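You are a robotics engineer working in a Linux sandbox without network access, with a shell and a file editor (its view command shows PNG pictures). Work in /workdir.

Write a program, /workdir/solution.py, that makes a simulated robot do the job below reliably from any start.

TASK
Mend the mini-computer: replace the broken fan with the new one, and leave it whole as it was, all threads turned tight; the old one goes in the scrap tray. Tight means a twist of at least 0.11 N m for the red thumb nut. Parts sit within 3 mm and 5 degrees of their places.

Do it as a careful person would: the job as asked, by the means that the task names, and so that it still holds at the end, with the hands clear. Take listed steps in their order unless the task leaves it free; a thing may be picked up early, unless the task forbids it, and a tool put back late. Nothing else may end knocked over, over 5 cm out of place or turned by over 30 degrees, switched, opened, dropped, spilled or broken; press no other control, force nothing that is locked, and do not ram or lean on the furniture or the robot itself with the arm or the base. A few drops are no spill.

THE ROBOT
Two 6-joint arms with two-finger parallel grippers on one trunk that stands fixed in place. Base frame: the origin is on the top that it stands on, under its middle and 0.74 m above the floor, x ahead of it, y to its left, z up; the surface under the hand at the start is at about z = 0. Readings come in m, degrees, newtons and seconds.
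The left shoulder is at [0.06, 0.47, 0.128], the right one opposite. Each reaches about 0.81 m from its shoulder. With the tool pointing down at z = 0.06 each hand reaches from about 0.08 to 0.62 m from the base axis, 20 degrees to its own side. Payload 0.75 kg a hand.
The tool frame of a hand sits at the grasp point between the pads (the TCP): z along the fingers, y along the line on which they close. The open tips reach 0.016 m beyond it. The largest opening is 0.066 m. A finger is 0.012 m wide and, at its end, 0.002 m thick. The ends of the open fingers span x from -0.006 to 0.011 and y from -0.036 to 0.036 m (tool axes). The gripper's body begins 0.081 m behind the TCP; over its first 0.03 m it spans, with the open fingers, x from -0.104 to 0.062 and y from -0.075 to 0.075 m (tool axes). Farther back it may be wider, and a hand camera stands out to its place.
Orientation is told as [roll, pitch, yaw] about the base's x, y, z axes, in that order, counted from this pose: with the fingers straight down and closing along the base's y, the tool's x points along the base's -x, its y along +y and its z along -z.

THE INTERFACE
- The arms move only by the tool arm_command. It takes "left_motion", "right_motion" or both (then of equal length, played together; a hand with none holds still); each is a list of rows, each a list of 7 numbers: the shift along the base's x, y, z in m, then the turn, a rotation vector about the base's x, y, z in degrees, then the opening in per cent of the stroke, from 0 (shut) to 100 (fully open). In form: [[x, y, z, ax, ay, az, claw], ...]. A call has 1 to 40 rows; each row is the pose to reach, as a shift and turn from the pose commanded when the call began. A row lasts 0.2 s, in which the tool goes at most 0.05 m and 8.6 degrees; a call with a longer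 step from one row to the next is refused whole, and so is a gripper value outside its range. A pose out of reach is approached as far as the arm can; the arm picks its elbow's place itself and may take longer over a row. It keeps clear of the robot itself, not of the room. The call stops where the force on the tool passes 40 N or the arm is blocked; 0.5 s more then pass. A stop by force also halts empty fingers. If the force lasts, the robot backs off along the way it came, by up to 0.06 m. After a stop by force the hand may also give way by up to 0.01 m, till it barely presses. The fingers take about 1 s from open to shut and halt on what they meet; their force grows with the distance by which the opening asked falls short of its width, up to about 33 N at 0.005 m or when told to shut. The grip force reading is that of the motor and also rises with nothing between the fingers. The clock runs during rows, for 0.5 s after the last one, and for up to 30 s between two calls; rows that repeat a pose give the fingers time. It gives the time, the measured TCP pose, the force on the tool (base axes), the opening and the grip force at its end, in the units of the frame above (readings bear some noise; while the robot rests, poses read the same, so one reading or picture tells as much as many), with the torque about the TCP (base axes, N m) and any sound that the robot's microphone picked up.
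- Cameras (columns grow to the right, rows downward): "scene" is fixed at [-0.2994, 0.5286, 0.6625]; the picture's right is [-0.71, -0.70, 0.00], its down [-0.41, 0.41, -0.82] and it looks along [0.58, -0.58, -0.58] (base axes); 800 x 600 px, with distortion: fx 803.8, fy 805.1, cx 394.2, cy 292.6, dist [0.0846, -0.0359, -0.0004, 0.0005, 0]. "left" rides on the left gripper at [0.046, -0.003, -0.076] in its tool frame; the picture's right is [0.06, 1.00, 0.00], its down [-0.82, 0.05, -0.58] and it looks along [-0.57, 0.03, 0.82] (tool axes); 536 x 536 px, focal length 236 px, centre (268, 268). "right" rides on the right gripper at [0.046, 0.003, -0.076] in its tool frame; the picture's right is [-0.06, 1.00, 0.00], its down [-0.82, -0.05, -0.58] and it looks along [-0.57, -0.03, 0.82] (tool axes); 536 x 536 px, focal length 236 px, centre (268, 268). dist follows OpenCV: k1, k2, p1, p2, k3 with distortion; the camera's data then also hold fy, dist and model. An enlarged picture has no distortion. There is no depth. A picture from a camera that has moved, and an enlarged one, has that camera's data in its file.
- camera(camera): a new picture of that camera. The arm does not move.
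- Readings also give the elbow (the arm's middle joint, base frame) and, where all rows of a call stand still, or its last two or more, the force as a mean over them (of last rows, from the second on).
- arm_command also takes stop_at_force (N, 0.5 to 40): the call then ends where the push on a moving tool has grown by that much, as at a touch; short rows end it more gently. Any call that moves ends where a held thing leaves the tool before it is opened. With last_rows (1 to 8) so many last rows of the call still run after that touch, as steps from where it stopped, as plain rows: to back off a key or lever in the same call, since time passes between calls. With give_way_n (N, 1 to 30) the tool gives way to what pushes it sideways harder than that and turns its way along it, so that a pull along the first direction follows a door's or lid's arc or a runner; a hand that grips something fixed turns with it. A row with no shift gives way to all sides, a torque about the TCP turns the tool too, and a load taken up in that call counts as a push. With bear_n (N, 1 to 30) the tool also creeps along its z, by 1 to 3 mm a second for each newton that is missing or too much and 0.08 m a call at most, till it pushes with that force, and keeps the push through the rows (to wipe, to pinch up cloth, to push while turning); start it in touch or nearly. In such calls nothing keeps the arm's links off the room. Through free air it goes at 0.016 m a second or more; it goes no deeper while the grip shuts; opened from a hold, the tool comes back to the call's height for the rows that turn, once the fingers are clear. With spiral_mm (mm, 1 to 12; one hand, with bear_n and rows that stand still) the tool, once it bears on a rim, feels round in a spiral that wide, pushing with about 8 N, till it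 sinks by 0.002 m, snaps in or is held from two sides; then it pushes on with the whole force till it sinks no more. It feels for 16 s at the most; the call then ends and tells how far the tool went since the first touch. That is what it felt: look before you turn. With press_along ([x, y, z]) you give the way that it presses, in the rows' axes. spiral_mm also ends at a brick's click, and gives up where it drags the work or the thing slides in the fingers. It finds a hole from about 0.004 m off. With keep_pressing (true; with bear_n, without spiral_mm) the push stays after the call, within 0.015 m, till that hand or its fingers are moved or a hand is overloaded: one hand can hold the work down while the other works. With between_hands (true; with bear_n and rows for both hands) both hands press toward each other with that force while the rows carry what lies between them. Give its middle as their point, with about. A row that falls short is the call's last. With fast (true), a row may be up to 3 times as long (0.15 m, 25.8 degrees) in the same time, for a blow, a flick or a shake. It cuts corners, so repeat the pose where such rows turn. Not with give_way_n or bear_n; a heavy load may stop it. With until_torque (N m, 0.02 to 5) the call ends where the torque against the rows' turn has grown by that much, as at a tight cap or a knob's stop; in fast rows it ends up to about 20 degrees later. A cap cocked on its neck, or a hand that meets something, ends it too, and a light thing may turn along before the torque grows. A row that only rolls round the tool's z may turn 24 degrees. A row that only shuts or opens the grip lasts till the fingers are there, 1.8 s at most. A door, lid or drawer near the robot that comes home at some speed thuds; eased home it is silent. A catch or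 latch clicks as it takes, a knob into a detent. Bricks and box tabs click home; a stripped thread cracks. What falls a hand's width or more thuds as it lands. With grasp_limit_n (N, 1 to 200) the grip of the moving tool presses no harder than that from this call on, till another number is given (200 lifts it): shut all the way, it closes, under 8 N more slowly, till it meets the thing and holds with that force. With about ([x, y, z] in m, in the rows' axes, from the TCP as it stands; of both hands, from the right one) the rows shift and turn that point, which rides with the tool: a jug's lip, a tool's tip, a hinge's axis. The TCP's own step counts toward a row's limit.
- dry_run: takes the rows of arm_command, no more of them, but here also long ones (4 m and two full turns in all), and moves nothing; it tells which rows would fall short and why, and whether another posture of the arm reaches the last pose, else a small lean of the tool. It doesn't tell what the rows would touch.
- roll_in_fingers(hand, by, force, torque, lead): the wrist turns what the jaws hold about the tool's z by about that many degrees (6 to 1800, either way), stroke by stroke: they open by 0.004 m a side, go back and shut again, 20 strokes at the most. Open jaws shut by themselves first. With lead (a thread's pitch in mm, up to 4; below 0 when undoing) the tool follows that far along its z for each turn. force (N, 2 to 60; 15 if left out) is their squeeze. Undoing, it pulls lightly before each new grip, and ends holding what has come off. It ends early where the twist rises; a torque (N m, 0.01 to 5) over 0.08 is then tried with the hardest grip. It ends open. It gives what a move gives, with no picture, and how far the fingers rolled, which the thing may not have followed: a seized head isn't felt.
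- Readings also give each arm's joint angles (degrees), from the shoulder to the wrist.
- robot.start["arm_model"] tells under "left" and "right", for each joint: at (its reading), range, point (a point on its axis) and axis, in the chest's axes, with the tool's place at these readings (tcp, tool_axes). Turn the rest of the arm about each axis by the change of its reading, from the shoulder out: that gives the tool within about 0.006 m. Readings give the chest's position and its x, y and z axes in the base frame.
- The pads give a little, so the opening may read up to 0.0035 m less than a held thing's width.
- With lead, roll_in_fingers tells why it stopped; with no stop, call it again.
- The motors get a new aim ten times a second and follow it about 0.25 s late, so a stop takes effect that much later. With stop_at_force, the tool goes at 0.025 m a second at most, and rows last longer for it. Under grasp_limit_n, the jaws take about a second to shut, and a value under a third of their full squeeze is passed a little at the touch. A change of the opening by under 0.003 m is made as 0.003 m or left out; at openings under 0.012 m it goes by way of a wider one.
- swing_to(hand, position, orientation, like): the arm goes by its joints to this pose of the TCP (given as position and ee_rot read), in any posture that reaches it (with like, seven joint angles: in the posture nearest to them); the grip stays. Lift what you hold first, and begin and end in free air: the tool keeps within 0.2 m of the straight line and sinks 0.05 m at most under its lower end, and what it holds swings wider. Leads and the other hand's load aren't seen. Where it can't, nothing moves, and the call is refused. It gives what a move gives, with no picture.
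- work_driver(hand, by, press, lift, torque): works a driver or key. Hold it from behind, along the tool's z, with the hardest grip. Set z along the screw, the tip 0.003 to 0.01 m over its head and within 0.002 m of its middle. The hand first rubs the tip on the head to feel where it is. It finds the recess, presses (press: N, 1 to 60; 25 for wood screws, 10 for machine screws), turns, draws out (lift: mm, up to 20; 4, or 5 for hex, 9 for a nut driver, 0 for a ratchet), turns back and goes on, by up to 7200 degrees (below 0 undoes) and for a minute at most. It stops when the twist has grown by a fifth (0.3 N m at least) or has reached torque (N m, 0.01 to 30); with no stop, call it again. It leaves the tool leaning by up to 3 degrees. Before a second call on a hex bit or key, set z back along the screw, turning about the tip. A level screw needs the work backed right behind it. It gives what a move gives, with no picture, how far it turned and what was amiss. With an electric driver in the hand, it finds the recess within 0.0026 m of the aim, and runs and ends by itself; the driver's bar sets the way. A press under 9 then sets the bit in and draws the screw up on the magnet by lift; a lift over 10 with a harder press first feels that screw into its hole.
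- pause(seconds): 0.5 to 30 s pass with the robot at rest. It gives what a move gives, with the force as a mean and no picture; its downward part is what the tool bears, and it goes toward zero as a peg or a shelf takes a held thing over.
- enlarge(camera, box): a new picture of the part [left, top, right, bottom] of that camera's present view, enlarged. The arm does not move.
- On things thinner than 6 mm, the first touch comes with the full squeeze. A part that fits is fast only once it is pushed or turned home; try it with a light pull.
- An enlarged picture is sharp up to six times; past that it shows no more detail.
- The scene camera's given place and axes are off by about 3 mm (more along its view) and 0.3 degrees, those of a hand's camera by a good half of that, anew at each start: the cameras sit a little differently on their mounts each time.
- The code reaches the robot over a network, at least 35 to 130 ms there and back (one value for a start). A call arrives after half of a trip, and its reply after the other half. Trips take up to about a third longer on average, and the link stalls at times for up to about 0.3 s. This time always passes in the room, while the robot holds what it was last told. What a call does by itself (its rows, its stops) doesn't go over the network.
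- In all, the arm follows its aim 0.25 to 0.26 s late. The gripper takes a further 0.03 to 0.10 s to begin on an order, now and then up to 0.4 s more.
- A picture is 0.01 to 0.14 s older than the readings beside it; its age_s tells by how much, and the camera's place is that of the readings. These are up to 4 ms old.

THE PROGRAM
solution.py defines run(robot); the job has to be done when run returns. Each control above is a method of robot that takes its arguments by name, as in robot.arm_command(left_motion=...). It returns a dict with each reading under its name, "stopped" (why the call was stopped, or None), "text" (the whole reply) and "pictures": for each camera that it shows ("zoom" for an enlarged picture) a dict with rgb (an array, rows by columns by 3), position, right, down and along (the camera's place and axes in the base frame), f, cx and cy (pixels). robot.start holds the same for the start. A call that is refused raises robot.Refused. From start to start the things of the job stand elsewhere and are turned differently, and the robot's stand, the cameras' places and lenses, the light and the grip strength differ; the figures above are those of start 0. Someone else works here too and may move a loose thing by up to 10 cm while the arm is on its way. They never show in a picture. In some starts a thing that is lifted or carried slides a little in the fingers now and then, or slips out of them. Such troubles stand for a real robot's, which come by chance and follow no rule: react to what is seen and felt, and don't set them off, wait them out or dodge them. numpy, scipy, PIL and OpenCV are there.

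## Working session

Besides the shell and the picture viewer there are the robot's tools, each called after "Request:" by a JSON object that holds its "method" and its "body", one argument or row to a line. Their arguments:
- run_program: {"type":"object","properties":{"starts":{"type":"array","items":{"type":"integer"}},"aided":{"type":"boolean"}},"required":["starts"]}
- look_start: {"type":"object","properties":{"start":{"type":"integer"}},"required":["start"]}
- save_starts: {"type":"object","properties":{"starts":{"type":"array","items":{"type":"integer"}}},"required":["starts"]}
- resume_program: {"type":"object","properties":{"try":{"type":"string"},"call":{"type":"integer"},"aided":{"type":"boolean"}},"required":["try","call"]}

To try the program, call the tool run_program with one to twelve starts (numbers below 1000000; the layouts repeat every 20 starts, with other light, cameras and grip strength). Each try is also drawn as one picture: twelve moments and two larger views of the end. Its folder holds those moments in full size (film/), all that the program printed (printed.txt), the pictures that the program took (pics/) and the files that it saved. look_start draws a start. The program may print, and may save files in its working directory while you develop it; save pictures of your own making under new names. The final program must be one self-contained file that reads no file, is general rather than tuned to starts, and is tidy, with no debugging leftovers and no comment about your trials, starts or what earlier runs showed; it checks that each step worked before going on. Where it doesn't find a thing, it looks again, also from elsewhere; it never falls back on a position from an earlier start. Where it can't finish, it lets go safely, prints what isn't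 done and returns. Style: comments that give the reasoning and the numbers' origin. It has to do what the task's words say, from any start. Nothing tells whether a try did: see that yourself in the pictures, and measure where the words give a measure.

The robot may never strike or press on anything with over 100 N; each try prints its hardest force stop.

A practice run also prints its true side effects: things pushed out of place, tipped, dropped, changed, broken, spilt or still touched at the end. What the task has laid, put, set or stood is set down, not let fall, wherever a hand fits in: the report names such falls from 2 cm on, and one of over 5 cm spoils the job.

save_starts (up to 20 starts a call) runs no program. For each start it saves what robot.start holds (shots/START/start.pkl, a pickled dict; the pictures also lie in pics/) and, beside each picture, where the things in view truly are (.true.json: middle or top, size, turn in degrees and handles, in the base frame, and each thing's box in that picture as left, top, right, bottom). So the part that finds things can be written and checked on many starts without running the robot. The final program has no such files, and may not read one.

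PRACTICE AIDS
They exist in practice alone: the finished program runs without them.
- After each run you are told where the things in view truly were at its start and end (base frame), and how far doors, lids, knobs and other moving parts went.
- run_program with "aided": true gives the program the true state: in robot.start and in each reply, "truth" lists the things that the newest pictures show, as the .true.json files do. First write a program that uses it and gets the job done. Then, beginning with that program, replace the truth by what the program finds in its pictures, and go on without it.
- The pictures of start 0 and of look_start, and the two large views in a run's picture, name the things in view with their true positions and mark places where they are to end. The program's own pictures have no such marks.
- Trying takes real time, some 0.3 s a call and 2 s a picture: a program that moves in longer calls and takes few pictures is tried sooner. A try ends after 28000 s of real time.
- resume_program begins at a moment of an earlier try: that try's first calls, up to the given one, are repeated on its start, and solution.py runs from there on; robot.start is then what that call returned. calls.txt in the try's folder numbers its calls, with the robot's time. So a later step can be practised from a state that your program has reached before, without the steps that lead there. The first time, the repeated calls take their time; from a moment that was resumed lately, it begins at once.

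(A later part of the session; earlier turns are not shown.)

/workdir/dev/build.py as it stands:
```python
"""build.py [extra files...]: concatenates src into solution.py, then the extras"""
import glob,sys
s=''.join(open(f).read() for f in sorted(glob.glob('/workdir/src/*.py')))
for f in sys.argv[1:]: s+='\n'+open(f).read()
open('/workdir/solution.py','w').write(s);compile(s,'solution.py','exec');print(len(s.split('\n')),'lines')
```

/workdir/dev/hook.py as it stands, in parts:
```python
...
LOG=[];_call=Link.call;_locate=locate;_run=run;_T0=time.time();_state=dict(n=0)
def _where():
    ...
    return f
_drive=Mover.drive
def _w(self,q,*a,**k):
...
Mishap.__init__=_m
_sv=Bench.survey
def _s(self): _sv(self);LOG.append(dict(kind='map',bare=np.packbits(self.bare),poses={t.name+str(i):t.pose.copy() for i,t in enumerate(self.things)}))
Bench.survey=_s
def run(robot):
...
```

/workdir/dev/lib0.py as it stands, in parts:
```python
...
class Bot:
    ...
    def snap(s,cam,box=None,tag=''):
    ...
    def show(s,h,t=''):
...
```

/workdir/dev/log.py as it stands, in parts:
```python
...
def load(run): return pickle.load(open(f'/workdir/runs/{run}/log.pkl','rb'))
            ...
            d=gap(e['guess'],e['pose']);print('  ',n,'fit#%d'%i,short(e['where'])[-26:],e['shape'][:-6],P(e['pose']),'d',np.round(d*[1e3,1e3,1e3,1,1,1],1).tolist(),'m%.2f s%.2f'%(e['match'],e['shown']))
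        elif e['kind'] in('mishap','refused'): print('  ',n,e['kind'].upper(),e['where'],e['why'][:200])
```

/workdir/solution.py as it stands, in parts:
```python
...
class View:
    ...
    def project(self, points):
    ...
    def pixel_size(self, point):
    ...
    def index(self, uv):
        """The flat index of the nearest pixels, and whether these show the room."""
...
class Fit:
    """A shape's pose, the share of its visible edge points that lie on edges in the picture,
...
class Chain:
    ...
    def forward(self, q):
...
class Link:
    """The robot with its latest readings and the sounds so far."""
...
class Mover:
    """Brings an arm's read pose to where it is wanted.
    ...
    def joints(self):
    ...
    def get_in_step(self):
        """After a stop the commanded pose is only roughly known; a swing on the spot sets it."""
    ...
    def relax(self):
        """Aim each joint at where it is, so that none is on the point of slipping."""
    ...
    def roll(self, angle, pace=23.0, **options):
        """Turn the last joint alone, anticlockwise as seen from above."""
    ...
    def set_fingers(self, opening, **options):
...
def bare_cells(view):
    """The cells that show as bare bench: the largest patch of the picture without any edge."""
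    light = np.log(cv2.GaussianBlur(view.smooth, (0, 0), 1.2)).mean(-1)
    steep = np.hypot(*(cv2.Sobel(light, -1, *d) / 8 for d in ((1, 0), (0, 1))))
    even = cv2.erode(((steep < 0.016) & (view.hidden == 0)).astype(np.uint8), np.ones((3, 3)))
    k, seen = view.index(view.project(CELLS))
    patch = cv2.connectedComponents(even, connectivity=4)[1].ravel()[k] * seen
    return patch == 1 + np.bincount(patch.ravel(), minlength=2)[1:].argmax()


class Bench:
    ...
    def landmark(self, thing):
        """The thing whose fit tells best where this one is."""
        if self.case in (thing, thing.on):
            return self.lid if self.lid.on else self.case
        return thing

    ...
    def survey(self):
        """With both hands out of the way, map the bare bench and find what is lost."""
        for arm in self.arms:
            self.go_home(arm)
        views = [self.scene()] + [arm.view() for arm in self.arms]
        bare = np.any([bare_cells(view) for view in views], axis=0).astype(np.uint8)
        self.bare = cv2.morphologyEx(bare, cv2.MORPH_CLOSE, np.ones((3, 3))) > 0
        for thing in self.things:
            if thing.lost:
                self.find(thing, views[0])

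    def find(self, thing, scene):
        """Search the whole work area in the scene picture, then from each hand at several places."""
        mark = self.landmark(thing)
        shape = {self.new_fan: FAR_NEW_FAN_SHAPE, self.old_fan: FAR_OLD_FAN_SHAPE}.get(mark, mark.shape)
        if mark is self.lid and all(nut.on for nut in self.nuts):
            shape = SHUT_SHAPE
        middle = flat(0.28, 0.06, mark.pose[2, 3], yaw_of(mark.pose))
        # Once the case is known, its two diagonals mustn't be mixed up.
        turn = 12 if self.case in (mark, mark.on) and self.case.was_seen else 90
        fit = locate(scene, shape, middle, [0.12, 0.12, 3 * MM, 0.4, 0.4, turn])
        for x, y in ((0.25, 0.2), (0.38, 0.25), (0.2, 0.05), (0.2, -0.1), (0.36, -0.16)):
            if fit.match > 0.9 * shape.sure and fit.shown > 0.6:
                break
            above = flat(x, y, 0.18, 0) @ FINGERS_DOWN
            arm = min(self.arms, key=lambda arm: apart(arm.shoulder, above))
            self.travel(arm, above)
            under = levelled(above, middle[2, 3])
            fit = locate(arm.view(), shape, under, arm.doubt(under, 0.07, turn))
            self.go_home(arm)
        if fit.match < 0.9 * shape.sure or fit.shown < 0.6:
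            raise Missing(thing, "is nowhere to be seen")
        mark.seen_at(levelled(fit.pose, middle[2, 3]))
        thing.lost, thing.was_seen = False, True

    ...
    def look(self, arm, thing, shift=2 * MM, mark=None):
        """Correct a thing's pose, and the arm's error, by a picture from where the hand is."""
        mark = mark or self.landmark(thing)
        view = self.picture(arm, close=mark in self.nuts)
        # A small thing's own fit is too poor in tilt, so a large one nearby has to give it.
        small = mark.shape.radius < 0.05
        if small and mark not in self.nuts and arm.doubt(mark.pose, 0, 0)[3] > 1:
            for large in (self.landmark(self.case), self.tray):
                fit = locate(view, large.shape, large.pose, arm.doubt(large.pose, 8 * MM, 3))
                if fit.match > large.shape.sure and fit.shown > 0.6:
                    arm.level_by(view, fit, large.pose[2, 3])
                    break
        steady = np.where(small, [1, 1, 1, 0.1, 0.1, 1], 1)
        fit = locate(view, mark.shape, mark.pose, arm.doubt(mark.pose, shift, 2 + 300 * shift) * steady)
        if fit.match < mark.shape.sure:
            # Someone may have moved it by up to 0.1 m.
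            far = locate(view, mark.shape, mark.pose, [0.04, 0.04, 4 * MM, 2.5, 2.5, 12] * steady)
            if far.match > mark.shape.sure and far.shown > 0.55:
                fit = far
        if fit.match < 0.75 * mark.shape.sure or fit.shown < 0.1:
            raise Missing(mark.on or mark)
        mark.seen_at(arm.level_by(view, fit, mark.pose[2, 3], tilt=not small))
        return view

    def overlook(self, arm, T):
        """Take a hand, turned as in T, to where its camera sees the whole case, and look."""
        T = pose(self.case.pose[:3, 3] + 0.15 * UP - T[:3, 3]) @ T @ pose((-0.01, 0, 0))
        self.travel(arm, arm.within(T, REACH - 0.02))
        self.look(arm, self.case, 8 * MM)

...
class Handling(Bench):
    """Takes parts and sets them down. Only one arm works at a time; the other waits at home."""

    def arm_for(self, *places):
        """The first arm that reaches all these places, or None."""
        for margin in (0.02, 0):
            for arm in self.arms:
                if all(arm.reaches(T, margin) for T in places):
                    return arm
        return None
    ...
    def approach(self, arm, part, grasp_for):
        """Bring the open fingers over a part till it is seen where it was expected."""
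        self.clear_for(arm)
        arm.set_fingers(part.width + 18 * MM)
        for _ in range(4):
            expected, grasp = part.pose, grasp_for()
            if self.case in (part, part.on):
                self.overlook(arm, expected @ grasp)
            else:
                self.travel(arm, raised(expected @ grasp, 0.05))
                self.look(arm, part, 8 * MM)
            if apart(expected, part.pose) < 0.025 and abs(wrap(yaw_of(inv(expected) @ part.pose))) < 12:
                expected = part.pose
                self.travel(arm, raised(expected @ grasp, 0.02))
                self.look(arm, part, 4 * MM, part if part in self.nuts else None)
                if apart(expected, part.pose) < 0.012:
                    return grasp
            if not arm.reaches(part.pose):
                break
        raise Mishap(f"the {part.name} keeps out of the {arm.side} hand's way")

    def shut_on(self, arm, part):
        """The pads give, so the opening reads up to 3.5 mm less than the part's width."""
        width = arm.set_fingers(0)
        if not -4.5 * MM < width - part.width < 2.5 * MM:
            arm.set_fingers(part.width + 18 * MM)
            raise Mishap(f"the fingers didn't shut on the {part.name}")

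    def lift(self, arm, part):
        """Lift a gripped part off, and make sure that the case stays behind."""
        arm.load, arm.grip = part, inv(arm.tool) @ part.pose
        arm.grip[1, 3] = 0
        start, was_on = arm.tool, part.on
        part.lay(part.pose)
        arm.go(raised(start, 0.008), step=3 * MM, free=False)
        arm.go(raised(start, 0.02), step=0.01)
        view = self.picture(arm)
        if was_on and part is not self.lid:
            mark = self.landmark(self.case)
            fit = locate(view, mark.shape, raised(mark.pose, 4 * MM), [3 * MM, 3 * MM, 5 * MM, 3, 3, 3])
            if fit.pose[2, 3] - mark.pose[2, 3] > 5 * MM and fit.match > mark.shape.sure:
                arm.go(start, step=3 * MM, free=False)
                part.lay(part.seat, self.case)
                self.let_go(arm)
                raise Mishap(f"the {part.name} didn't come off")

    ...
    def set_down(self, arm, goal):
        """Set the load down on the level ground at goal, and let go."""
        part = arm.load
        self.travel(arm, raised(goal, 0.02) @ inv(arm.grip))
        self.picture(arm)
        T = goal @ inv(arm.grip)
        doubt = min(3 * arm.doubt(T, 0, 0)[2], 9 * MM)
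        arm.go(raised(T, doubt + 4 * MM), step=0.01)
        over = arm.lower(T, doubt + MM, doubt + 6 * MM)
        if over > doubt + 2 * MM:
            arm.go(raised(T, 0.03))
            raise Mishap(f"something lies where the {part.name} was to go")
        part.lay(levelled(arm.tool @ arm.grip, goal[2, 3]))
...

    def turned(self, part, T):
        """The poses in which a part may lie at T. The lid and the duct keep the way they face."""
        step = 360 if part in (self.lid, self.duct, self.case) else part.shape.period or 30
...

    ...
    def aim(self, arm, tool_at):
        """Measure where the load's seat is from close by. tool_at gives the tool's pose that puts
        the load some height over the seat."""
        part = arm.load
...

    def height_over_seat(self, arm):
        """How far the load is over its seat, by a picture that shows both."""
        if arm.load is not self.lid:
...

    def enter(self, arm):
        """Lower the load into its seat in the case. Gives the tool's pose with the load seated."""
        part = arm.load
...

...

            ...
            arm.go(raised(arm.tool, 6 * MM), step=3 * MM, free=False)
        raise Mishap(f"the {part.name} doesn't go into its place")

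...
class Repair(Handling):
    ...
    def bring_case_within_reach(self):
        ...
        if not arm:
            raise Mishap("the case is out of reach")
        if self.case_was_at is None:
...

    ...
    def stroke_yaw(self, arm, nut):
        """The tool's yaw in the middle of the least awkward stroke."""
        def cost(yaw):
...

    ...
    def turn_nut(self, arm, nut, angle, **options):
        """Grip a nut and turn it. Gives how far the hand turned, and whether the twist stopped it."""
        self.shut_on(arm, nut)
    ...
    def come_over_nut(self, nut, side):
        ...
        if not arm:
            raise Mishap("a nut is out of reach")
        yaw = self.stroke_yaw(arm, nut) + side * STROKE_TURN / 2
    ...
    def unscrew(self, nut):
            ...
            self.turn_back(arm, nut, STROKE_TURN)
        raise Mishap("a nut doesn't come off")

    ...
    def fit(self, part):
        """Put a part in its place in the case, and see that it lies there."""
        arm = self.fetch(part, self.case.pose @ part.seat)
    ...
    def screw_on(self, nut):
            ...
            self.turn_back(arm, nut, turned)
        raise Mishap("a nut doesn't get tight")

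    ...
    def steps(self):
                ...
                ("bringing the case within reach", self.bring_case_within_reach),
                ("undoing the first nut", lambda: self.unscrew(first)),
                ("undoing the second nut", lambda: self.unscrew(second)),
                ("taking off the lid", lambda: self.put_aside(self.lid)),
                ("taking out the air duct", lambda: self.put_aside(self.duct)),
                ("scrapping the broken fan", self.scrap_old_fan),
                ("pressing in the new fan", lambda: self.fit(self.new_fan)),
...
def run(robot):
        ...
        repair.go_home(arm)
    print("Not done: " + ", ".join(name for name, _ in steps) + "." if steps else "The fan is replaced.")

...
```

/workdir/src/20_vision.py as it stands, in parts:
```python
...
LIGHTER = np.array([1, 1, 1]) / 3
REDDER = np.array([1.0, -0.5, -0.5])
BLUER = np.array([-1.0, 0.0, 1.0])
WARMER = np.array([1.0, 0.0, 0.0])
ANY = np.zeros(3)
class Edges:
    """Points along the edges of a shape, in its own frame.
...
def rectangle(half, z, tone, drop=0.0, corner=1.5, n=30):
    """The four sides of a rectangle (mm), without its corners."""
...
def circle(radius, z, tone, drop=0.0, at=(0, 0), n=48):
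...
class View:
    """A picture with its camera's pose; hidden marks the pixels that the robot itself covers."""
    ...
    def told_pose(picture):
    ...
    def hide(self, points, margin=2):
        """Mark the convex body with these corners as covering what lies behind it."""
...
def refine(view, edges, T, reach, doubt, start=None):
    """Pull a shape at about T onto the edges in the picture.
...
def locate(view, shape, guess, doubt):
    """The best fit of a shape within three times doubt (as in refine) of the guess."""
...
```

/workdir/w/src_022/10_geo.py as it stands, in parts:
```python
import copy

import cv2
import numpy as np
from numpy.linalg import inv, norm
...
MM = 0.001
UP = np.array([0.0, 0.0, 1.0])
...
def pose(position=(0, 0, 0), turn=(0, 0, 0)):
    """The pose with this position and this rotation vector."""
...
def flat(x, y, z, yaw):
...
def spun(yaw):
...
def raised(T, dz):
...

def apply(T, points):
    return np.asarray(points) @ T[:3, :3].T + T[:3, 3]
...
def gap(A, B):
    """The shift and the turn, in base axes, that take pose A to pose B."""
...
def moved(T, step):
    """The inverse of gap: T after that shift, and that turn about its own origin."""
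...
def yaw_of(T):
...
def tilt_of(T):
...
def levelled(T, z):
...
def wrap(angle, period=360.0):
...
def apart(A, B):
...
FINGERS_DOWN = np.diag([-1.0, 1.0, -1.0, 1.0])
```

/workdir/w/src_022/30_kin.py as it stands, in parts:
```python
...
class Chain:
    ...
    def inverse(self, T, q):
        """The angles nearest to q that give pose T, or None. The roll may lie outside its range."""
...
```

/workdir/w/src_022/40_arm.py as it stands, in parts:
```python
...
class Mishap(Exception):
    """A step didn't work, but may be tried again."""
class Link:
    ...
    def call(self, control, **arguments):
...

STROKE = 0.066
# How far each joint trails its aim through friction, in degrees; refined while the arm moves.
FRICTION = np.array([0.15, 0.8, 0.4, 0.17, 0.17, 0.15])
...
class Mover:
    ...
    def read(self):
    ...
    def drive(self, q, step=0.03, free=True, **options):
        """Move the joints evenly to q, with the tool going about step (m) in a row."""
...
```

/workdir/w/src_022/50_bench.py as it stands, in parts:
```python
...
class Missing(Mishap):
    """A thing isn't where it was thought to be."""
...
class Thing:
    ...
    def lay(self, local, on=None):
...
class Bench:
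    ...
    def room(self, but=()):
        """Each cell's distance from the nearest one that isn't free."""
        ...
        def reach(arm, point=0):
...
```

View /workdir/w/o.png

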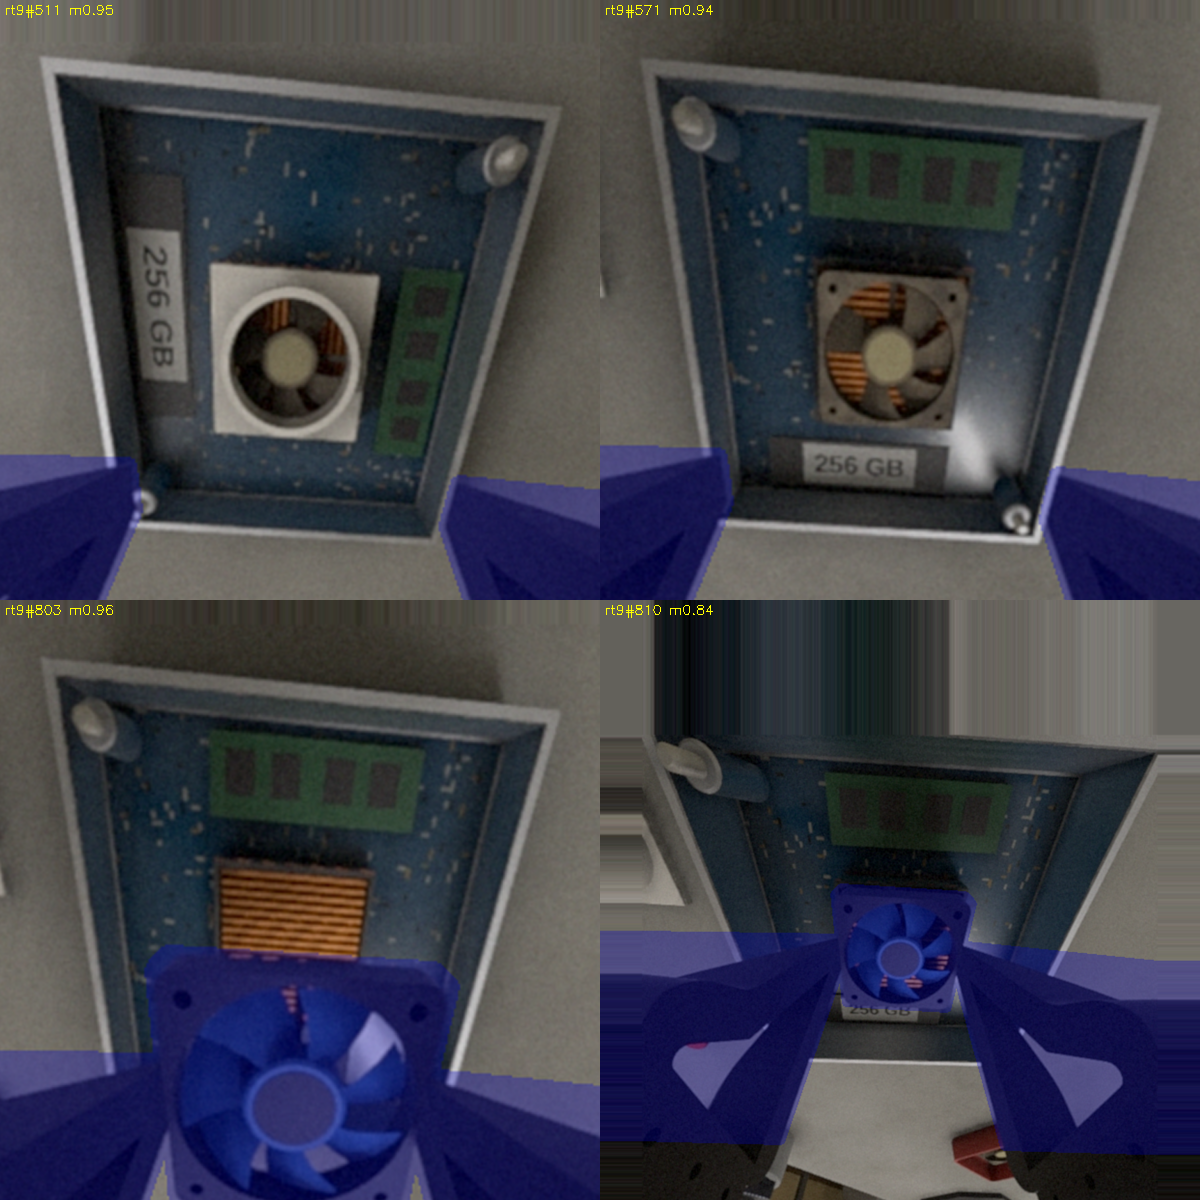

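```bash
cd /workdir && cp -r src w/src_022b && python3 - <<'E'
import re
p='src/10_geo.py';s=open(p).read()
s=s.replace('''def apply(T, points):''','''def drawn_back(T, distance):
    """Tool pose T, drawn back along the fingers."""
    return T @ pose((0, 0, -distance))


def apply(T, points):''')
open(p,'w').write(s)
E
cat > src/25_shapes.py <<'E'


# ---------------------------------------------------------------- the shapes (mm)

# The largest opening, and how far the finger tips reach beyond the TCP.
STROKE, TIPS = 66 * MM, 16 * MM


def finger_edges(width):
    """The outline of both fingers as their own camera sees them, in tool axes."""
    near_tip, far_tip = np.array([8.55, -0.09, 16.2]), np.array([-1.5, 0.07, 15.5])
    back, front = np.array([12.55, -12.6, -6.75]), np.array([-17.1, -4.33, -26.75])
    point, out, along = [], [], []
    for side in np.array([[1, 1, 1], [1, -1, 1]]):
        for a, b, o, t in ((near_tip, back, (1, 0, 1), np.linspace(0.06, 0.8, 20)),
                           (near_tip, far_tip, (0, 1, 0.3), np.linspace(0.2, 0.8, 8)),
                           (far_tip, front, (0, 1, 0), np.linspace(0.05, 0.95, 30))):
            point += list(((a + t[:, None] * (b - a)) * MM - [0, width / 2, 0]) * side)
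            out += [o * side] * len(t)
            along += [(b - a) * side / norm(b - a)] * len(t)
    return Edges(point, out, LIGHTER, along=along)


def finger_bodies(width):
    """Corner points of two convex bodies that cover the fingers in their own camera's picture."""
    corners = np.array([[8.6, 0, 16.2], [-1.5, 0, 15.5], [14, -12.6, -6.8], [14, -80, -6.8],
                        [-25, -6.5, -48], [-25, -80, -48]]) * MM - [0, width / 2, 0]
    return [corners, corners * [1, -1, 1]]


def finger_points(width):
    """Points on the fingers, in tool axes. They are wedges that end 2 mm thick."""
    return np.array([(x, side * (width / 2 / MM + y), 16 - back)
                     for back in (0, 4, 8, 12, 17, 23, 30, 38, 48, 60) for side in (-1, 1)
                     for x in (-3 - 0.37 * back, 3, 10) for y in (0, 2 + 0.5 * back)]) * MM


# Points on the gripper's body, on its camera and on the wrist, in tool axes.
HAND_POINTS = np.array(
    [(x, y, z) for x in (-104, -65, -20, 20, 62) for y in (-70, -25, 25, 70) for z in (-81, -111)]
    + [(70, y, -70) for y in (-25, 25)]
    + [(x, y, z) for x in (-45, 45) for y in (-45, 45) for z in (-160, -220)]) * MM


class Shape:
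    """What a thing looks like from one side. Its origin is the middle of its other side.

    outline is searched for and detail only helps the last fit. period (degrees) is the turn after
    which it looks the same, 0 if it is round. half and height give a box round it, and blocks, as
    (x, y, half length, half width, top), a closer model. sure is the match from which a fit needs
    no second thought. A patch of stripes is searched for by its outline, with the gaps closed, or
    the fit would lock on to the wrong stripe. grip holds the width between the pads, the finger
    tips' height and how far off its middle the thing can be taken."""

    def __init__(self, outline, detail, period, half, height, sure,
                 blocks=None, striped=None, blue=None, grip=(0, 0, 0)):
        self.outline = outline + striped if striped else outline
        self.edges = outline + detail if detail else outline
        self.period, self.sure, self.blue = period, sure, blue
        self.stripes = 4.5 * MM if striped else 0
        self.width, self.tips, self.play = np.array(grip) * MM
        self.blocks = np.array(blocks or [(0, 0, *np.broadcast_to(half, 2), height)]) * MM
        self.top = self.blocks[:, 4].max()
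        corners = np.array([[1, 1], [1, -1], [-1, -1], [-1, 1]]) * half
        if not period:
            corners = circle(half, 0, ANY, n=12).point[:, :2] / MM
        self.radius = norm(corners[0]) * MM
        self.body = np.array([[*c, z] for c in corners for z in (0, height)]) * MM
        self.cloud = np.mgrid[-1:1:4j, -1:1:4j, 0:1:2j].reshape(3, -1).T * self.body.max(0)
        self.grain = np.clip(self.radius / 14, 2 * MM, 4 * MM)


def walls(x, y, top):
    """The blocks of four walls, 3 mm thick, with these outer half sizes."""
    return [block for side in (-1, 1) for block in
            ((side * (x - 1.5), 0, 1.5, y, top), (0, side * (y - 1.5), x, 1.5, top))]


def grille():
    """The lid's eleven bright bars, 1.8 mm wide and 4.5 mm apart, in a ring of 25 mm radius."""
    point, out = [], []
    for x in np.arange(-5, 6) * 4.5:
        half = np.sqrt(25 ** 2 - x ** 2)
        for side in (-1, 1):
            point += [(x + side * 0.9, y * half, 16.8) for y in (-0.6, 0.6)]
            point += [(x, side * half, 17)]
            out += [(side, 0, 0)] * 2 + [(x / 25, side * half / 25, 0)]
    return Edges(np.array(point) * MM, out, -LIGHTER)


def fan_shape(label_tone, blue):
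    """A fan is known by its hub's label and its four screw holes, whatever it lies on. The
    finger tips stay 7 mm up, since its seat in the case has a rim."""
    outline = rectangle(25, 12, ANY, corner=5, n=8) + circle(8.2, 12, label_tone, n=32)
    holes = [circle(1.65, 12, LIGHTER, at=(x, y), n=8) for x in (-20.3, 20.3) for y in (-20.3, 20.3)]
    return Shape(sum(holes, outline), circle(23.4, 12, ANY, n=32), 90, 25, 12, 0.55,
                 blue=blue, grip=(50, 7, 12))


def far_fan_shape(label_tone, blue):
    """From afar a fan's holes don't show."""
    outline = rectangle(25, 12, LIGHTER, drop=12, corner=5, n=16) + circle(8.2, 12, label_tone, n=24)
    return Shape(outline, circle(23.4, 12, ANY, n=24), 90, 25, 12, 0.6, blue=blue)


STUDS = [(58, 58), (-58, -58)]
# A nut rises by this much, in turns of 0.8 mm, before it is off its thread.
THREAD, PITCH = 5 * MM, 0.8 * MM
STUD_SHAPE = Shape(circle(2.5, 7.2, -LIGHTER, drop=7.2, n=24), None, 0, 2.5, 8, 0.5)
NUT_SHAPE = Shape(circle(8.7, 13.2, -REDDER, drop=13.2, n=32) + circle(2.8, 14, WARMER, n=16),
                  circle(8.2, 14, ANY, n=32), 0, 9, 14, 0.45, grip=(17.5, 2.5, 0))
CASE_SHAPE = Shape(
    rectangle(67, 42, LIGHTER - BLUER / 4),
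    sum((circle(5.9, 42, -LIGHTER, at=stud, n=16) for stud in STUDS), rectangle(70, 42, ANY, n=16)),
    180, 70, 53, 0.65,
    blocks=[(0, 0, 70, 70, 11), (0, 0, 28, 28, 27.5), *walls(70, 70, 42),
            *[(*stud, half, half, top) for stud in STUDS for half, top in ((6, 42), (2.5, 53))]])
# The lid is taken by the round boss in its middle, and the duct by the ring on its square foot.
LID_EDGES = rectangle(70, 3, LIGHTER - BLUER / 2, drop=3)
LID_SHAPE = Shape(LID_EDGES, grille(), 180, 70, 3, 0.75, striped=circle(24.5, 17, -LIGHTER, n=64),
                  blocks=[(0, 0, 70, 70, 3), (0, 0, 25, 25, 17)], grip=(56, 6.5, 0))
DUCT_SHAPE = Shape(rectangle(27.5, 5.5, ANY, drop=5.5, n=16) + circle(21, 17, LIGHTER, n=32),
                   circle(23.7, 17, -LIGHTER, n=24), 90, 27.5, 17, 0.55, grip=(47.4, 8, 0))
# From afar only the nuts tell which of the lid's diagonals is which.
SHUT_SHAPE = Shape(sum((circle(8.6, 16.2, -REDDER, drop=13.2, at=stud, n=24) for stud in STUDS),
                       LID_EDGES), None, 180, 70, 3, 0.75)
NEW_FAN_SHAPE, FAR_NEW_FAN_SHAPE = fan_shape(BLUER, True), far_fan_shape(BLUER, True)
OLD_FAN_SHAPE, FAR_OLD_FAN_SHAPE = fan_shape(-LIGHTER, False), far_fan_shape(-LIGHTER, False)
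TRAY_FLOOR = 4 * MM
TRAY_SHAPE = Shape(rectangle((54.5, 47), 26, -REDDER, drop=21.5, corner=12), None,
                   180, (55, 47.5), 26, 0.8, blocks=[(0, 0, 55, 47.5, 4), *walls(55, 47.5, 26)])
E
python3 - <<'E'
p='/workdir/src/40_arm.py';s=open(p).read()
s=s.replace("STROKE = 0.066\n","")
open(p,'w').write(s)
E
cat > src/45_eye.py <<'E'


# The part of a hand camera's picture that holds the finger tips and what lies between them.
CLOSE_UP = [118, 30, 418, 330]
# The wrist is 0.2 m behind the TCP, and the arm is straight when it is 0.605 m from the shoulder.
WRIST, STRETCH = 0.2, 0.598
# So this is how far out an arm can work on the case with its fingers straight down.
REACH = 0.57
# The roll joint ends at 175 degrees.
ROLL = 165


class ArmError:
    """What was measured at one place: the tool's true height and tilt (about and across the arm's
    line) less the read ones, with the doubt in both."""

    def __init__(self, place, value, height_doubt, tilt_doubt):
        self.place, self.value = place, value
        self.height_doubt, self.tilt_doubt = height_doubt, tilt_doubt

    def way_to(self, T):
        """How far the TCP and the wrist have to go from this place to T."""
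        change = T - self.place
        return norm([apart(self.place, T), 0.5 * change[2, 3], WRIST * norm(change[:3, 2])])


class Arm(Mover):
    """An arm that corrects its read pose by what its own camera sees.

    The tool truly lies some millimetres and degrees from where it is read, by an error that
    changes little within one work place. Its sideways part cancels, because each thing is seen by
    the hand that takes it. Its height and tilt are measured on things that rest level."""

    def __init__(self, link, side):
        super().__init__(link, side)
        self.shoulder = pose(self.chain.point[0] * [1, 1, 0])
        self.home = flat(0.30, 0.9 * self.shoulder[1, 3], 0.25, 0) @ FINGERS_DOWN
        # grip is the load's pose in the tool frame.
        self.load, self.grip, self.grip_seen = None, np.eye(4), False
        self.error = ArmError(self.read, np.zeros(3), 4 * MM, 2.5)
        self.errors = [self.error]
        # The camera sits a little differently on its mount each time; the fingers show how.
        picture = link.reading["pictures"][side]
        self.told_mount = inv(self.read) @ View.told_pose(picture)
        fingers = refine(View(picture, self.told_mount), finger_edges(self.value("grip_width")),
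                         np.eye(4), 6 * MM, [2 * MM] * 3 + [0.2] * 3)
        self.mount = inv(fingers.pose) @ self.told_mount

    def error_axes(self, T):
        """Turns an error's value into a step for moved."""
        out = (T[:3, 3] - self.shoulder[:3, 3]) * [1, 1, 0] / apart(T, self.shoulder)
        return np.array([[*UP, 0, 0, 0], [0, 0, 0, *out], [0, 0, 0, *np.cross(UP, out)]]).T

    def corrected(self, T, sign=1):
        return moved(T, sign * self.error_axes(T) @ self.error.value)

    @property
    def tool(self):
        return self.corrected(self.read)

    def recall_error(self, T):
        self.error = min(self.errors, key=lambda error: error.way_to(T))

    def reaches(self, T, margin=0.0):
        return 0.2 < apart(T, self.shoulder) < REACH - margin

    def within(self, T, reach):
        """T, drawn in toward the shoulder if it lies beyond this reach."""
        inward = (self.shoulder - T)[:3, 3] * [1, 1, 0]
        return pose(inward * max(1 - reach / norm(inward), 0)) @ T

    def stretch(self, T):
        return norm(drawn_back(self.corrected(T, -1), WRIST)[:3, 3] - self.chain.point[1])

    def solve(self, T):
        """The joint angles for tool pose T, or None."""
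        if self.stretch(T) > STRETCH:
            return None
        q = self.chain.inverse(self.corrected(T, -1), self.joints)
        return q if q is not None and abs(q[5]) < ROLL + 8 else None

    def solve_leaning(self, T):
        """As solve, with the fingers leaning outward by as much as the arm's reach calls for."""
        for lean in (*range(6), *range(6, 46, 3)):
            q = self.solve(moved(T, -lean * self.error_axes(T)[:, 2]))
            if q is not None:
                return q
        raise Mishap(f"a pose is out of the {self.side} arm's reach")

    def go(self, T, **options):
        return self.drive(self.solve_leaning(T), **options)

    def send(self, poses, **options):
        start = self.tool
        reply = super().send(poses, **options)
        if self.load and self.value("grip_width") < 0.6 * self.load.shape.width:
            # The arm stops a quarter of a second late, so the part lies back along its way.
            part, self.load = self.load, None
            back = (start - self.tool)[:3, 3]
            back *= min(1, 0.045 / (norm(back) + MM))
            part.lay(levelled(pose(back) @ self.tool @ self.grip, 0))
            raise Missing(part, "slipped out of the fingers")
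        if reply["stopped"] and "until_torque" not in options:
            raise Mishap(f"the {self.side} arm was stopped ({reply['stopped']})")
        return reply

    def settle(self, T, tolerance, lever=0.03, height=MM):
        """Go to T, anew till nothing within lever of the TCP is off sideways by over tolerance.
        Each try comes from behind, so that the joints' friction acts the same way each time."""
        for _ in range(6):
            miss = gap(np.eye(4), inv(T) @ self.tool)
            sideways = np.hypot(norm(miss[:2]), np.radians(miss[5]) * lever)
            if sideways < tolerance and abs(miss[2]) < height and norm(miss[3:]) < 1.2:
                break
            if miss[2] > -4 * MM:
                self.go(drawn_back(T, 6 * MM), step=0.01)
            self.go(T, step=0.01)

    def lower(self, T, above, below, up=UP):
        """Lower the tool in steps from above over T until it touches something, to below under T
        at the most. Gives how far over T it stands.

        The arm gives 1 mm for 2 to 4 N, so a touch shows as a growing force or as a shortfall."""
        idle = None
        for height in np.arange(above, -below - 2.9 * MM, -3 * MM):
            self.go(pose(height * up) @ T, free=False)
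            over, push = (self.tool - T)[:3, 3] @ up, self.value("ft_force") @ up
            idle = push if idle is None else idle
            if over - height > 3.5 * MM or (over - height > 1.5 * MM and push - idle > 4):
                break
        return over

    def view(self, box=None):
        """A picture from where the hand is, with the fingers marked as hiding the room."""
        reply = (self.link.call("enlarge", camera=self.side, box=box) if box
                 else self.link.call("camera", camera=self.side))
        picture, = reply["pictures"].values()
        tool = self.corrected(View.told_pose(picture) @ inv(self.told_mount))
        view = View(picture, tool @ self.mount)
        for body in finger_bodies(self.value("grip_width")):
            view.hide(apply(tool, body))
        if self.load:
            self.inspect_load(view, tool)
        return view

    def inspect_load(self, view, tool):
        """Measure how the load sits in the fingers, and mark it as hiding the room."""
        shape, fits = self.load.shape, []
        for slack in (1, 4, 10):
            doubt = [min(slack, 5) * MM] * 3 + [0.7 * slack] * 3
            fits.append(locate(view, shape, tool @ self.grip, np.array(doubt)))
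            if fits[-1].match > shape.sure:
                break
        # A wider search has to do clearly better, since it has more to go wrong on.
        fit = fits[np.argmax([fit.match * 0.93 ** i for i, fit in enumerate(fits)])]
        self.grip_seen = fit.match > 0.65 * shape.sure
        if self.grip_seen:
            self.grip = inv(tool) @ fit.pose
        view.hide(apply(tool @ self.grip, shape.body))

    def doubt(self, T, shift, turn):
        """The doubt in a thing at T as this hand sees it. The error changes by about 1 mm and
        0.3 degrees for each 50 mm that the hand has gone since it was measured."""
        way = self.error.way_to(self.read)
        tilt = np.hypot(self.error.tilt_doubt, 6 * way)
        height = norm([self.error.height_doubt, 0.02 * way, np.radians(tilt) * apart(T, self.read)])
        return np.array([shift, shift, height, tilt, tilt, turn])

    def level_by(self, view, fit, height, tilt=True):
        """Correct the arm's error and the view so that the fitted thing lies at its height and,
        with tilt, level. Gives the thing's pose."""
        tool, spread = view.pose @ inv(self.mount), np.sqrt(np.diag(fit.spread))
        step = np.r_[0, 0, 0, np.degrees(np.cross(fit.pose[:3, 2], UP)) * tilt]
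        step[2] = height - (moved(tool, step) @ inv(tool) @ fit.pose)[2, 3]
        view.pose = moved(tool, step) @ self.mount
        tilt_doubt = max(*spread[3:5], 0.3) if tilt else self.doubt(tool, 0, 0)[3]
        height_doubt = max(spread[2], 0.5 * MM, np.radians(tilt_doubt) * apart(tool, fit.pose))
        value = self.error.value + step @ self.error_axes(tool)
        self.error = ArmError(tool, value, height_doubt, tilt_doubt)
        self.errors = [e for e in self.errors if e.way_to(tool) > 0.04] + [self.error]
        return levelled(moved(tool, step) @ inv(tool) @ fit.pose, height)
E
python3 - <<'E'
import sys;sys.path.insert(0,'/workdir/dev')
from log import *
for run in '1 6 9 11 19 8'.split():
    L=load('022_start'+run)
    for e in L:
        if e['kind']=='fit' and e['where'].endswith('misfit'):
            print(run,e['shape'],np.round(gap(e['guess'],e['pose'])*[1e3,1e3,1e3,1,1,1],1),'m%.2f s%.2f'%(e['match'],e['shown']))
E
```

```text
1 NEW_FAN_SHAPE [-0.5  0.3  1.9  2.1  1.  -0.1] m0.72 s1.00
1 DUCT_SHAPE [ 1.   0.  -0.8  0.2 -0.4 -0.7] m0.86 s1.00
1 LID_SHAPE [-0.  -0.8  0.6 -0.1  0.2 -0.1] m1.00 s0.78
6 NEW_FAN_SHAPE [ 0.4  0.2 -0.1 -0.2 -0.  -0.1] m0.71 s1.00
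6 DUCT_SHAPE [ 0.6 -0.7 -0.3  0.8  0.3 -0.2] m0.89 s1.00
6 LID_SHAPE [ 0.9  0.4  0.7  0.1 -0.2  0. ] m1.00 s0.80
9 NEW_FAN_SHAPE [ 0.1  0.   0.2  0.5 -0.5  0.2] m0.70 s1.00
9 DUCT_SHAPE [ 0.2 -0.2  0.1 -0.2  0.5 -0.2] m0.83 s1.00
9 LID_SHAPE [-0.5  0.1 -0.3  0.  -0.1 -0.3] m0.99 s0.80
11 NEW_FAN_SHAPE [-0.1 -0.1  0.3  0.5 -0.3 -0. ] m0.77 s1.00
11 DUCT_SHAPE [-0.5  0.1 -1.  -0.1 -0.  -0.3] m0.88 s1.00
11 LID_SHAPE [ 1.  -0.5 -0.6  0.4 -0.2  0.2] m1.00 s0.80
19 NEW_FAN_SHAPE [ 0.  -0.4 -0.5 -0.2  0.6  0. ] m0.66 s1.00
19 DUCT_SHAPE [ 0.6 -0.  -0.2  0.8  0.1 -0.1] m0.90 s1.00
19 LID_SHAPE [-0.  -0.4 -0.3  0.2  0.1 -0.5] m0.93 s0.81
8 NEW_FAN_SHAPE [ 0.1  0.2  0.7  0.3 -1.4  0. ] m0.68 s1.00
8 DUCT_SHAPE [ 0.8 -0.3 -0.3 -0.3  0.  -0.1] m0.93 s1.00
8 LID_SHAPE [-1.  -0.8 -0.2 -0.3  0.2 -0. ] m0.99 s0.79
```

```bash
cd /workdir && cat > src/50_bench.py <<'E'


# ---------------------------------------------------------------- the things

class Missing(Mishap):
    """A thing isn't where it was thought to be."""

    def __init__(self, thing, what="isn't where it was"):
        super().__init__(f"the {thing.name} {what}")
        thing.lost = True


class Thing:
    """A thing that lies on the bench, or on another thing with which it then moves. It is askew
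    when it lies at a slant or on something where it doesn't belong."""

    def __init__(self, name, shape):
        self.name, self.shape = name, shape
        # Till it is found, it counts as lying off the bench.
        self.lay(pose((2, 0, 0)))
        self.lost, self.was_seen, self.searches = True, False, 0

    @property
    def pose(self):
        return self.on.pose @ self.local if self.on else self.local

    def lay(self, local, on=None, askew=False):
        self.local, self.on, self.askew = local, on, askew
        self.lost, self.was_seen = False, True

    def seen_at(self, T):
        if self.on:
            self.on.seen_at(T @ inv(self.local))
        else:
            self.lay(T)

    def relief(self, points, margin):
        """Its height at these points, or 0 beside it. It is taken as wider by margin."""
        T, blocks = self.pose, self.shape.blocks
        if self.askew:
            cloud = apply(T, self.shape.cloud)
            low, high = cloud.min(0), cloud.max(0)
            T, blocks = pose((low + high) / 2 * [1, 1, 0]), np.array([[0, 0, *(high - low)[:2] / 2, high[2]]])
        off = abs(apply(inv(T), points)[..., None, :2] - blocks[:, :2])
        return ((off < blocks[:, 2:4] + margin).all(-1) * (T[2, 3] + blocks[:, 4])).max(-1)


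class Part(Thing):
    """A thing that is taken, with its seat in the case and how far over that it first meets the
    case (mm). While it is flipped, its shape and pose are those of its underside."""

    def __init__(self, name, shape, underside, seat, entry):
        super().__init__(name, shape)
        self.other_side, self.flipped = underside, False
        self.seat, self.entry = pose(np.array(seat) * MM), entry * MM
        # Whether it was found to be snapped in or screwed tight.
        self.fast = False

    def turn_over(self):
        """Describe it by its other side."""
        self.local = self.local @ pose((0, 0, self.shape.top), (180, 0, 0))
        self.shape, self.other_side, self.flipped = self.other_side, self.shape, not self.flipped

    @property
    def opening(self):
        """The fingers' opening on their way to it; there is less room round a fallen part."""
        return min(self.shape.width + (12 if self.askew else 18) * MM, STROKE)

    def grasp(self, yaw, lean=0, aside=0):
        """The tool's pose in the part's frame, leaning about the line on which the fingers close.
        The pads' middle is 2.5 mm from the TCP, but a nut has to sit on the roll axis."""
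        ahead = 2.5 * MM if self.shape.period else 0.3 * MM
        height = self.shape.tips + 2.5 * MM * abs(np.sin(np.radians(lean)))
        return (flat(0, 0, height, yaw) @ pose((aside, 0, 0), (0, lean, 0))
                @ FINGERS_DOWN @ pose((-ahead, 0, -TIPS)))

    def grasps(self, square):
        """The grasps with their costs, the plainest first. The hand's camera looks along the
        fingers at 27 degrees, so it would lose sight of the part at a greater negative lean."""
        # With its corner toward the hand's camera, the lid leaves two sides of the case in view.
        yaws = np.arange(0, 360, 90 if self.shape.period else 45) + 45 * (self.shape is LID_SHAPE)
        leans = [0] if square else [0, 15, -15, 30, -30, 42, 55, 70, 85]
        asides = {0} if square else {0, self.shape.play, -self.shape.play}
        return sorted(((abs(lean) / 45 + abs(aside) / 0.02, self.grasp(yaw, lean, aside))
                       for yaw in yaws for lean in leans for aside in asides), key=lambda pair: pair[0])


# ---------------------------------------------------------------- the bench, and getting about on it

# The bench top in front of the robot, as a grid of cells.
CELL = 5 * MM
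CELLS = np.mgrid[-20:125, -125:126, 0:1][..., 0].transpose(1, 2, 0) * CELL
# An awkwardness that rules a pose out.
IMPOSSIBLE = 15


def at_cells(grid, points):
    i = np.round((points[..., :2] - CELLS[0, 0, :2]) / CELL).astype(int)
    return grid[np.clip(i[..., 0], 0, grid.shape[0] - 1), np.clip(i[..., 1], 0, grid.shape[1] - 1)]


def cells_from(arm, offset=0):
    return norm(CELLS + offset - arm.shoulder[:3, 3], axis=-1)


class Bench:
    """Where the things are, where there is room, and how a hand gets from place to place."""

    def __init__(self, robot):
        self.link = Link(robot)
        self.arms = [Arm(self.link, side) for side in ("left", "right")]
        self.case, self.tray = Thing("case", CASE_SHAPE), Thing("scrap tray", TRAY_SHAPE)
        self.lid = Part("lid", LID_SHAPE, None, (0, 0, 42), 11)
        self.duct = Part("air duct", DUCT_SHAPE, None, (0, 0, 32), 4)
        self.old_fan = Part("broken fan", OLD_FAN_SHAPE, None, (0, 0, 24), 3.5)
        self.new_fan = Part("new fan", NEW_FAN_SHAPE, None, (0, 0, 24), 3.5)
        # A nut's seat is where it rests loose on its thread's start.
        self.nuts = [Part("thumb nut", NUT_SHAPE, None, (*stud, 50), 3) for stud in STUDS]
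        for part in (self.lid, self.duct, self.old_fan):
            part.lay(part.seat, self.case)
        for nut in self.nuts:
            nut.lay(raised(nut.seat, -THREAD), self.case)
        self.things = [self.case, self.tray, self.lid, self.duct, self.old_fan, self.new_fan, *self.nuts]
        # The cells seen to be bare, and those with something on them that isn't part of the job.
        self.bare, self.strange = np.zeros((2, *CELLS.shape[:2]), bool)

    def ground(self, points, margin, but=None):
        """The height of the known things at these points, without one and what lies on it."""
        loads = [arm.load for arm in self.arms]
        return np.max([thing.relief(points, margin) for thing in self.things
                       if thing not in loads and not (but and but in (thing, thing.on))], axis=0)

    def spare_room(self, thing, yaw):
        """For each cell, the room that would be left round a thing put there at this yaw."""
        own_place = (thing.relief(CELLS, 0.025) > 0) & (self.ground(CELLS, 0.025, thing) == 0)
        free = (self.bare | own_place & ~self.strange) & (self.ground(CELLS, 0, thing) == 0)
        room = cv2.distanceTransform(np.pad(free, 1).astype(np.uint8), cv2.DIST_L2, 5)[1:-1, 1:-1] * CELL
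        under = np.mgrid[-1:1:5j, -1:1:5j, 0:1].reshape(3, -1).T * thing.shape.body.max(0)
        spare = at_cells(room, CELLS[:, :, None] + apply(spun(yaw), under)).min(-1) - 0.012
        # The trunk stands at the origin, and a hand needs room beside it.
        return spare * (norm(CELLS, axis=-1) > 0.09 + thing.shape.radius)

    def spot(self, part, giver, taker):
        """A free place near a part, where giver can set it down and taker work on it, or None."""
        yaw, small = yaw_of(self.case.pose), part is not self.lid
        spare = self.spare_room(part, yaw)
        # The fingers stand out beyond a small part, by up to 28 mm.
        cost = (norm(CELLS - part.pose[:3, 3] * [1, 1, 0], axis=-1)
                - 3 * np.minimum(spare, 0.025 + 0.016 * small) - small * 20 * np.minimum(spare, 0.016))
        cost[spare <= 0] = np.inf
        # A hand that leans gets farther, but what is seated in the case has to be taken squarely.
        for arm, farthest in ((giver, REACH + 0.07 * (not part.on)), (taker, REACH - 0.01)):
            reach = cells_from(arm)
            cost += 2 * np.maximum(reach - 0.48, 0) + 20 * np.maximum(reach - REACH + 0.028, 0)
            cost[(reach < 0.24) | (reach > farthest)] = np.inf
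        if giver is taker is self.arms[0]:
            # What both arms reach stays free for handing things over.
            cost += 2 * np.maximum(REACH + part.shape.radius + 0.03 - cells_from(self.arms[1]), 0)
        return flat(*CELLS.reshape(-1, 3)[cost.argmin()], yaw) if cost.min() < np.inf else None

    def awkwardness(self, arm, T, part, limit=IMPOSSIBLE):
        """How much a tool pose, with the fingers open round a part, crowds the things about it and
        the arm's own limits. Up to about 1 it is comfortable; from limit on it isn't worked out."""
        fingers, hand = apply(T, finger_points(part.opening)), apply(T, HAND_POINTS)
        cost = ((tilt_of(T @ FINGERS_DOWN) / 45) ** 2 + (max(arm.stretch(T) - 0.572, 0) / 0.015) ** 2
                + 3 * at_cells(self.strange, fingers).mean() + 2 * at_cells(self.strange, hand).mean()
                + max(0.06 - norm(hand[:, :2], axis=1).min(), 0) / 0.01)
        if cost < limit:
            cost += max((self.ground(hand, 0.02, part) - hand[:, 2]).max() + 0.01, 0) / 0.003
        for margin, weight in ((0, 3), (2 * MM, 1.5), (5 * MM, 0.5)):
            if cost < limit:
                depth = (self.ground(fingers, margin, part) - fingers[:, 2]).max()
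                cost += weight * np.clip(depth / (4 * MM), 0, 1.5)
        q = arm.solve(T) if cost < limit else None
        return np.inf if q is None or abs(q[5]) > ROLL - 5 else cost + 0.3 * (q[5] / ROLL) ** 2

    def safe_height(self, arm, T):
        """How high the TCP has to go to T, so that the hand and its load pass 14 mm over all."""
        points = [finger_points(arm.value("grip_width")), HAND_POINTS]
        points = np.vstack(points + ([apply(arm.grip, arm.load.shape.cloud)] if arm.load else []))
        start, end, height = arm.joints, arm.solve_leaning(T), 0.0
        for q in np.linspace(start, end, 2 + int(apart(arm.tool, T) / 0.03 + abs(end - start).max() / 20)):
            tool = arm.corrected(arm.chain.forward(q))
            at = apply(tool, points)
            height = max(height, tool[2, 3] + (self.ground(at, 0.03) - at[:, 2]).max())
        return height + 0.014

    def travel(self, arm, T):
        """Take the tool to T over the things on the way, but no higher than they call for."""
        here = arm.tool
        if apart(here, T) > 0.015 or norm(gap(here, T)[3:]) > 10:
            low = self.safe_height(arm, T)
            if here[2, 3] < low:
                arm.go(raised(here, low - here[2, 3]))
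            arm.get_in_step()
            if max(here[2, 3], T[2, 3]) > 0.2:
                # The way from and to home leads over tall things that aren't part of the job.
                end = arm.within(here if T[2, 3] > 0.2 else T, 0.48)
                arm.go(raised(end, 0.19 - end[2, 3]))
            arm.recall_error(T)
            if T[2, 3] < low:
                arm.go(raised(T, low - T[2, 3]))
        arm.go(T)

    def go_home(self, arm):
        if norm(gap(arm.tool, arm.home)[:3]) > 0.03:
            self.travel(arm, arm.home)

    def clear_for(self, arm):
        """Only one arm works at a time; the other waits at home."""
        for other in self.arms:
            if other is not arm:
                self.go_home(other)

    def arm_for(self, *places):
        """The first arm that reaches all these places with its fingers straight down, or None."""
        for margin in (0.025, 0):
            for arm in self.arms:
                if all(arm.reaches(T, margin) for T in places):
                    return arm
        return None

    def nearest_arm(self, T):
        return min(self.arms, key=lambda arm: apart(arm.shoulder, T))
E
cat > src/55_look.py <<'E'


# ---------------------------------------------------------------- finding the things

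def bare_cells(view):
    """The cells that show as bare bench: the largest patch of the picture without any edge."""
    light = np.log(cv2.GaussianBlur(view.smooth, (0, 0), 1.2)).mean(-1)
    steep = np.hypot(*(cv2.Sobel(light, -1, *d) / 8 for d in ((1, 0), (0, 1))))
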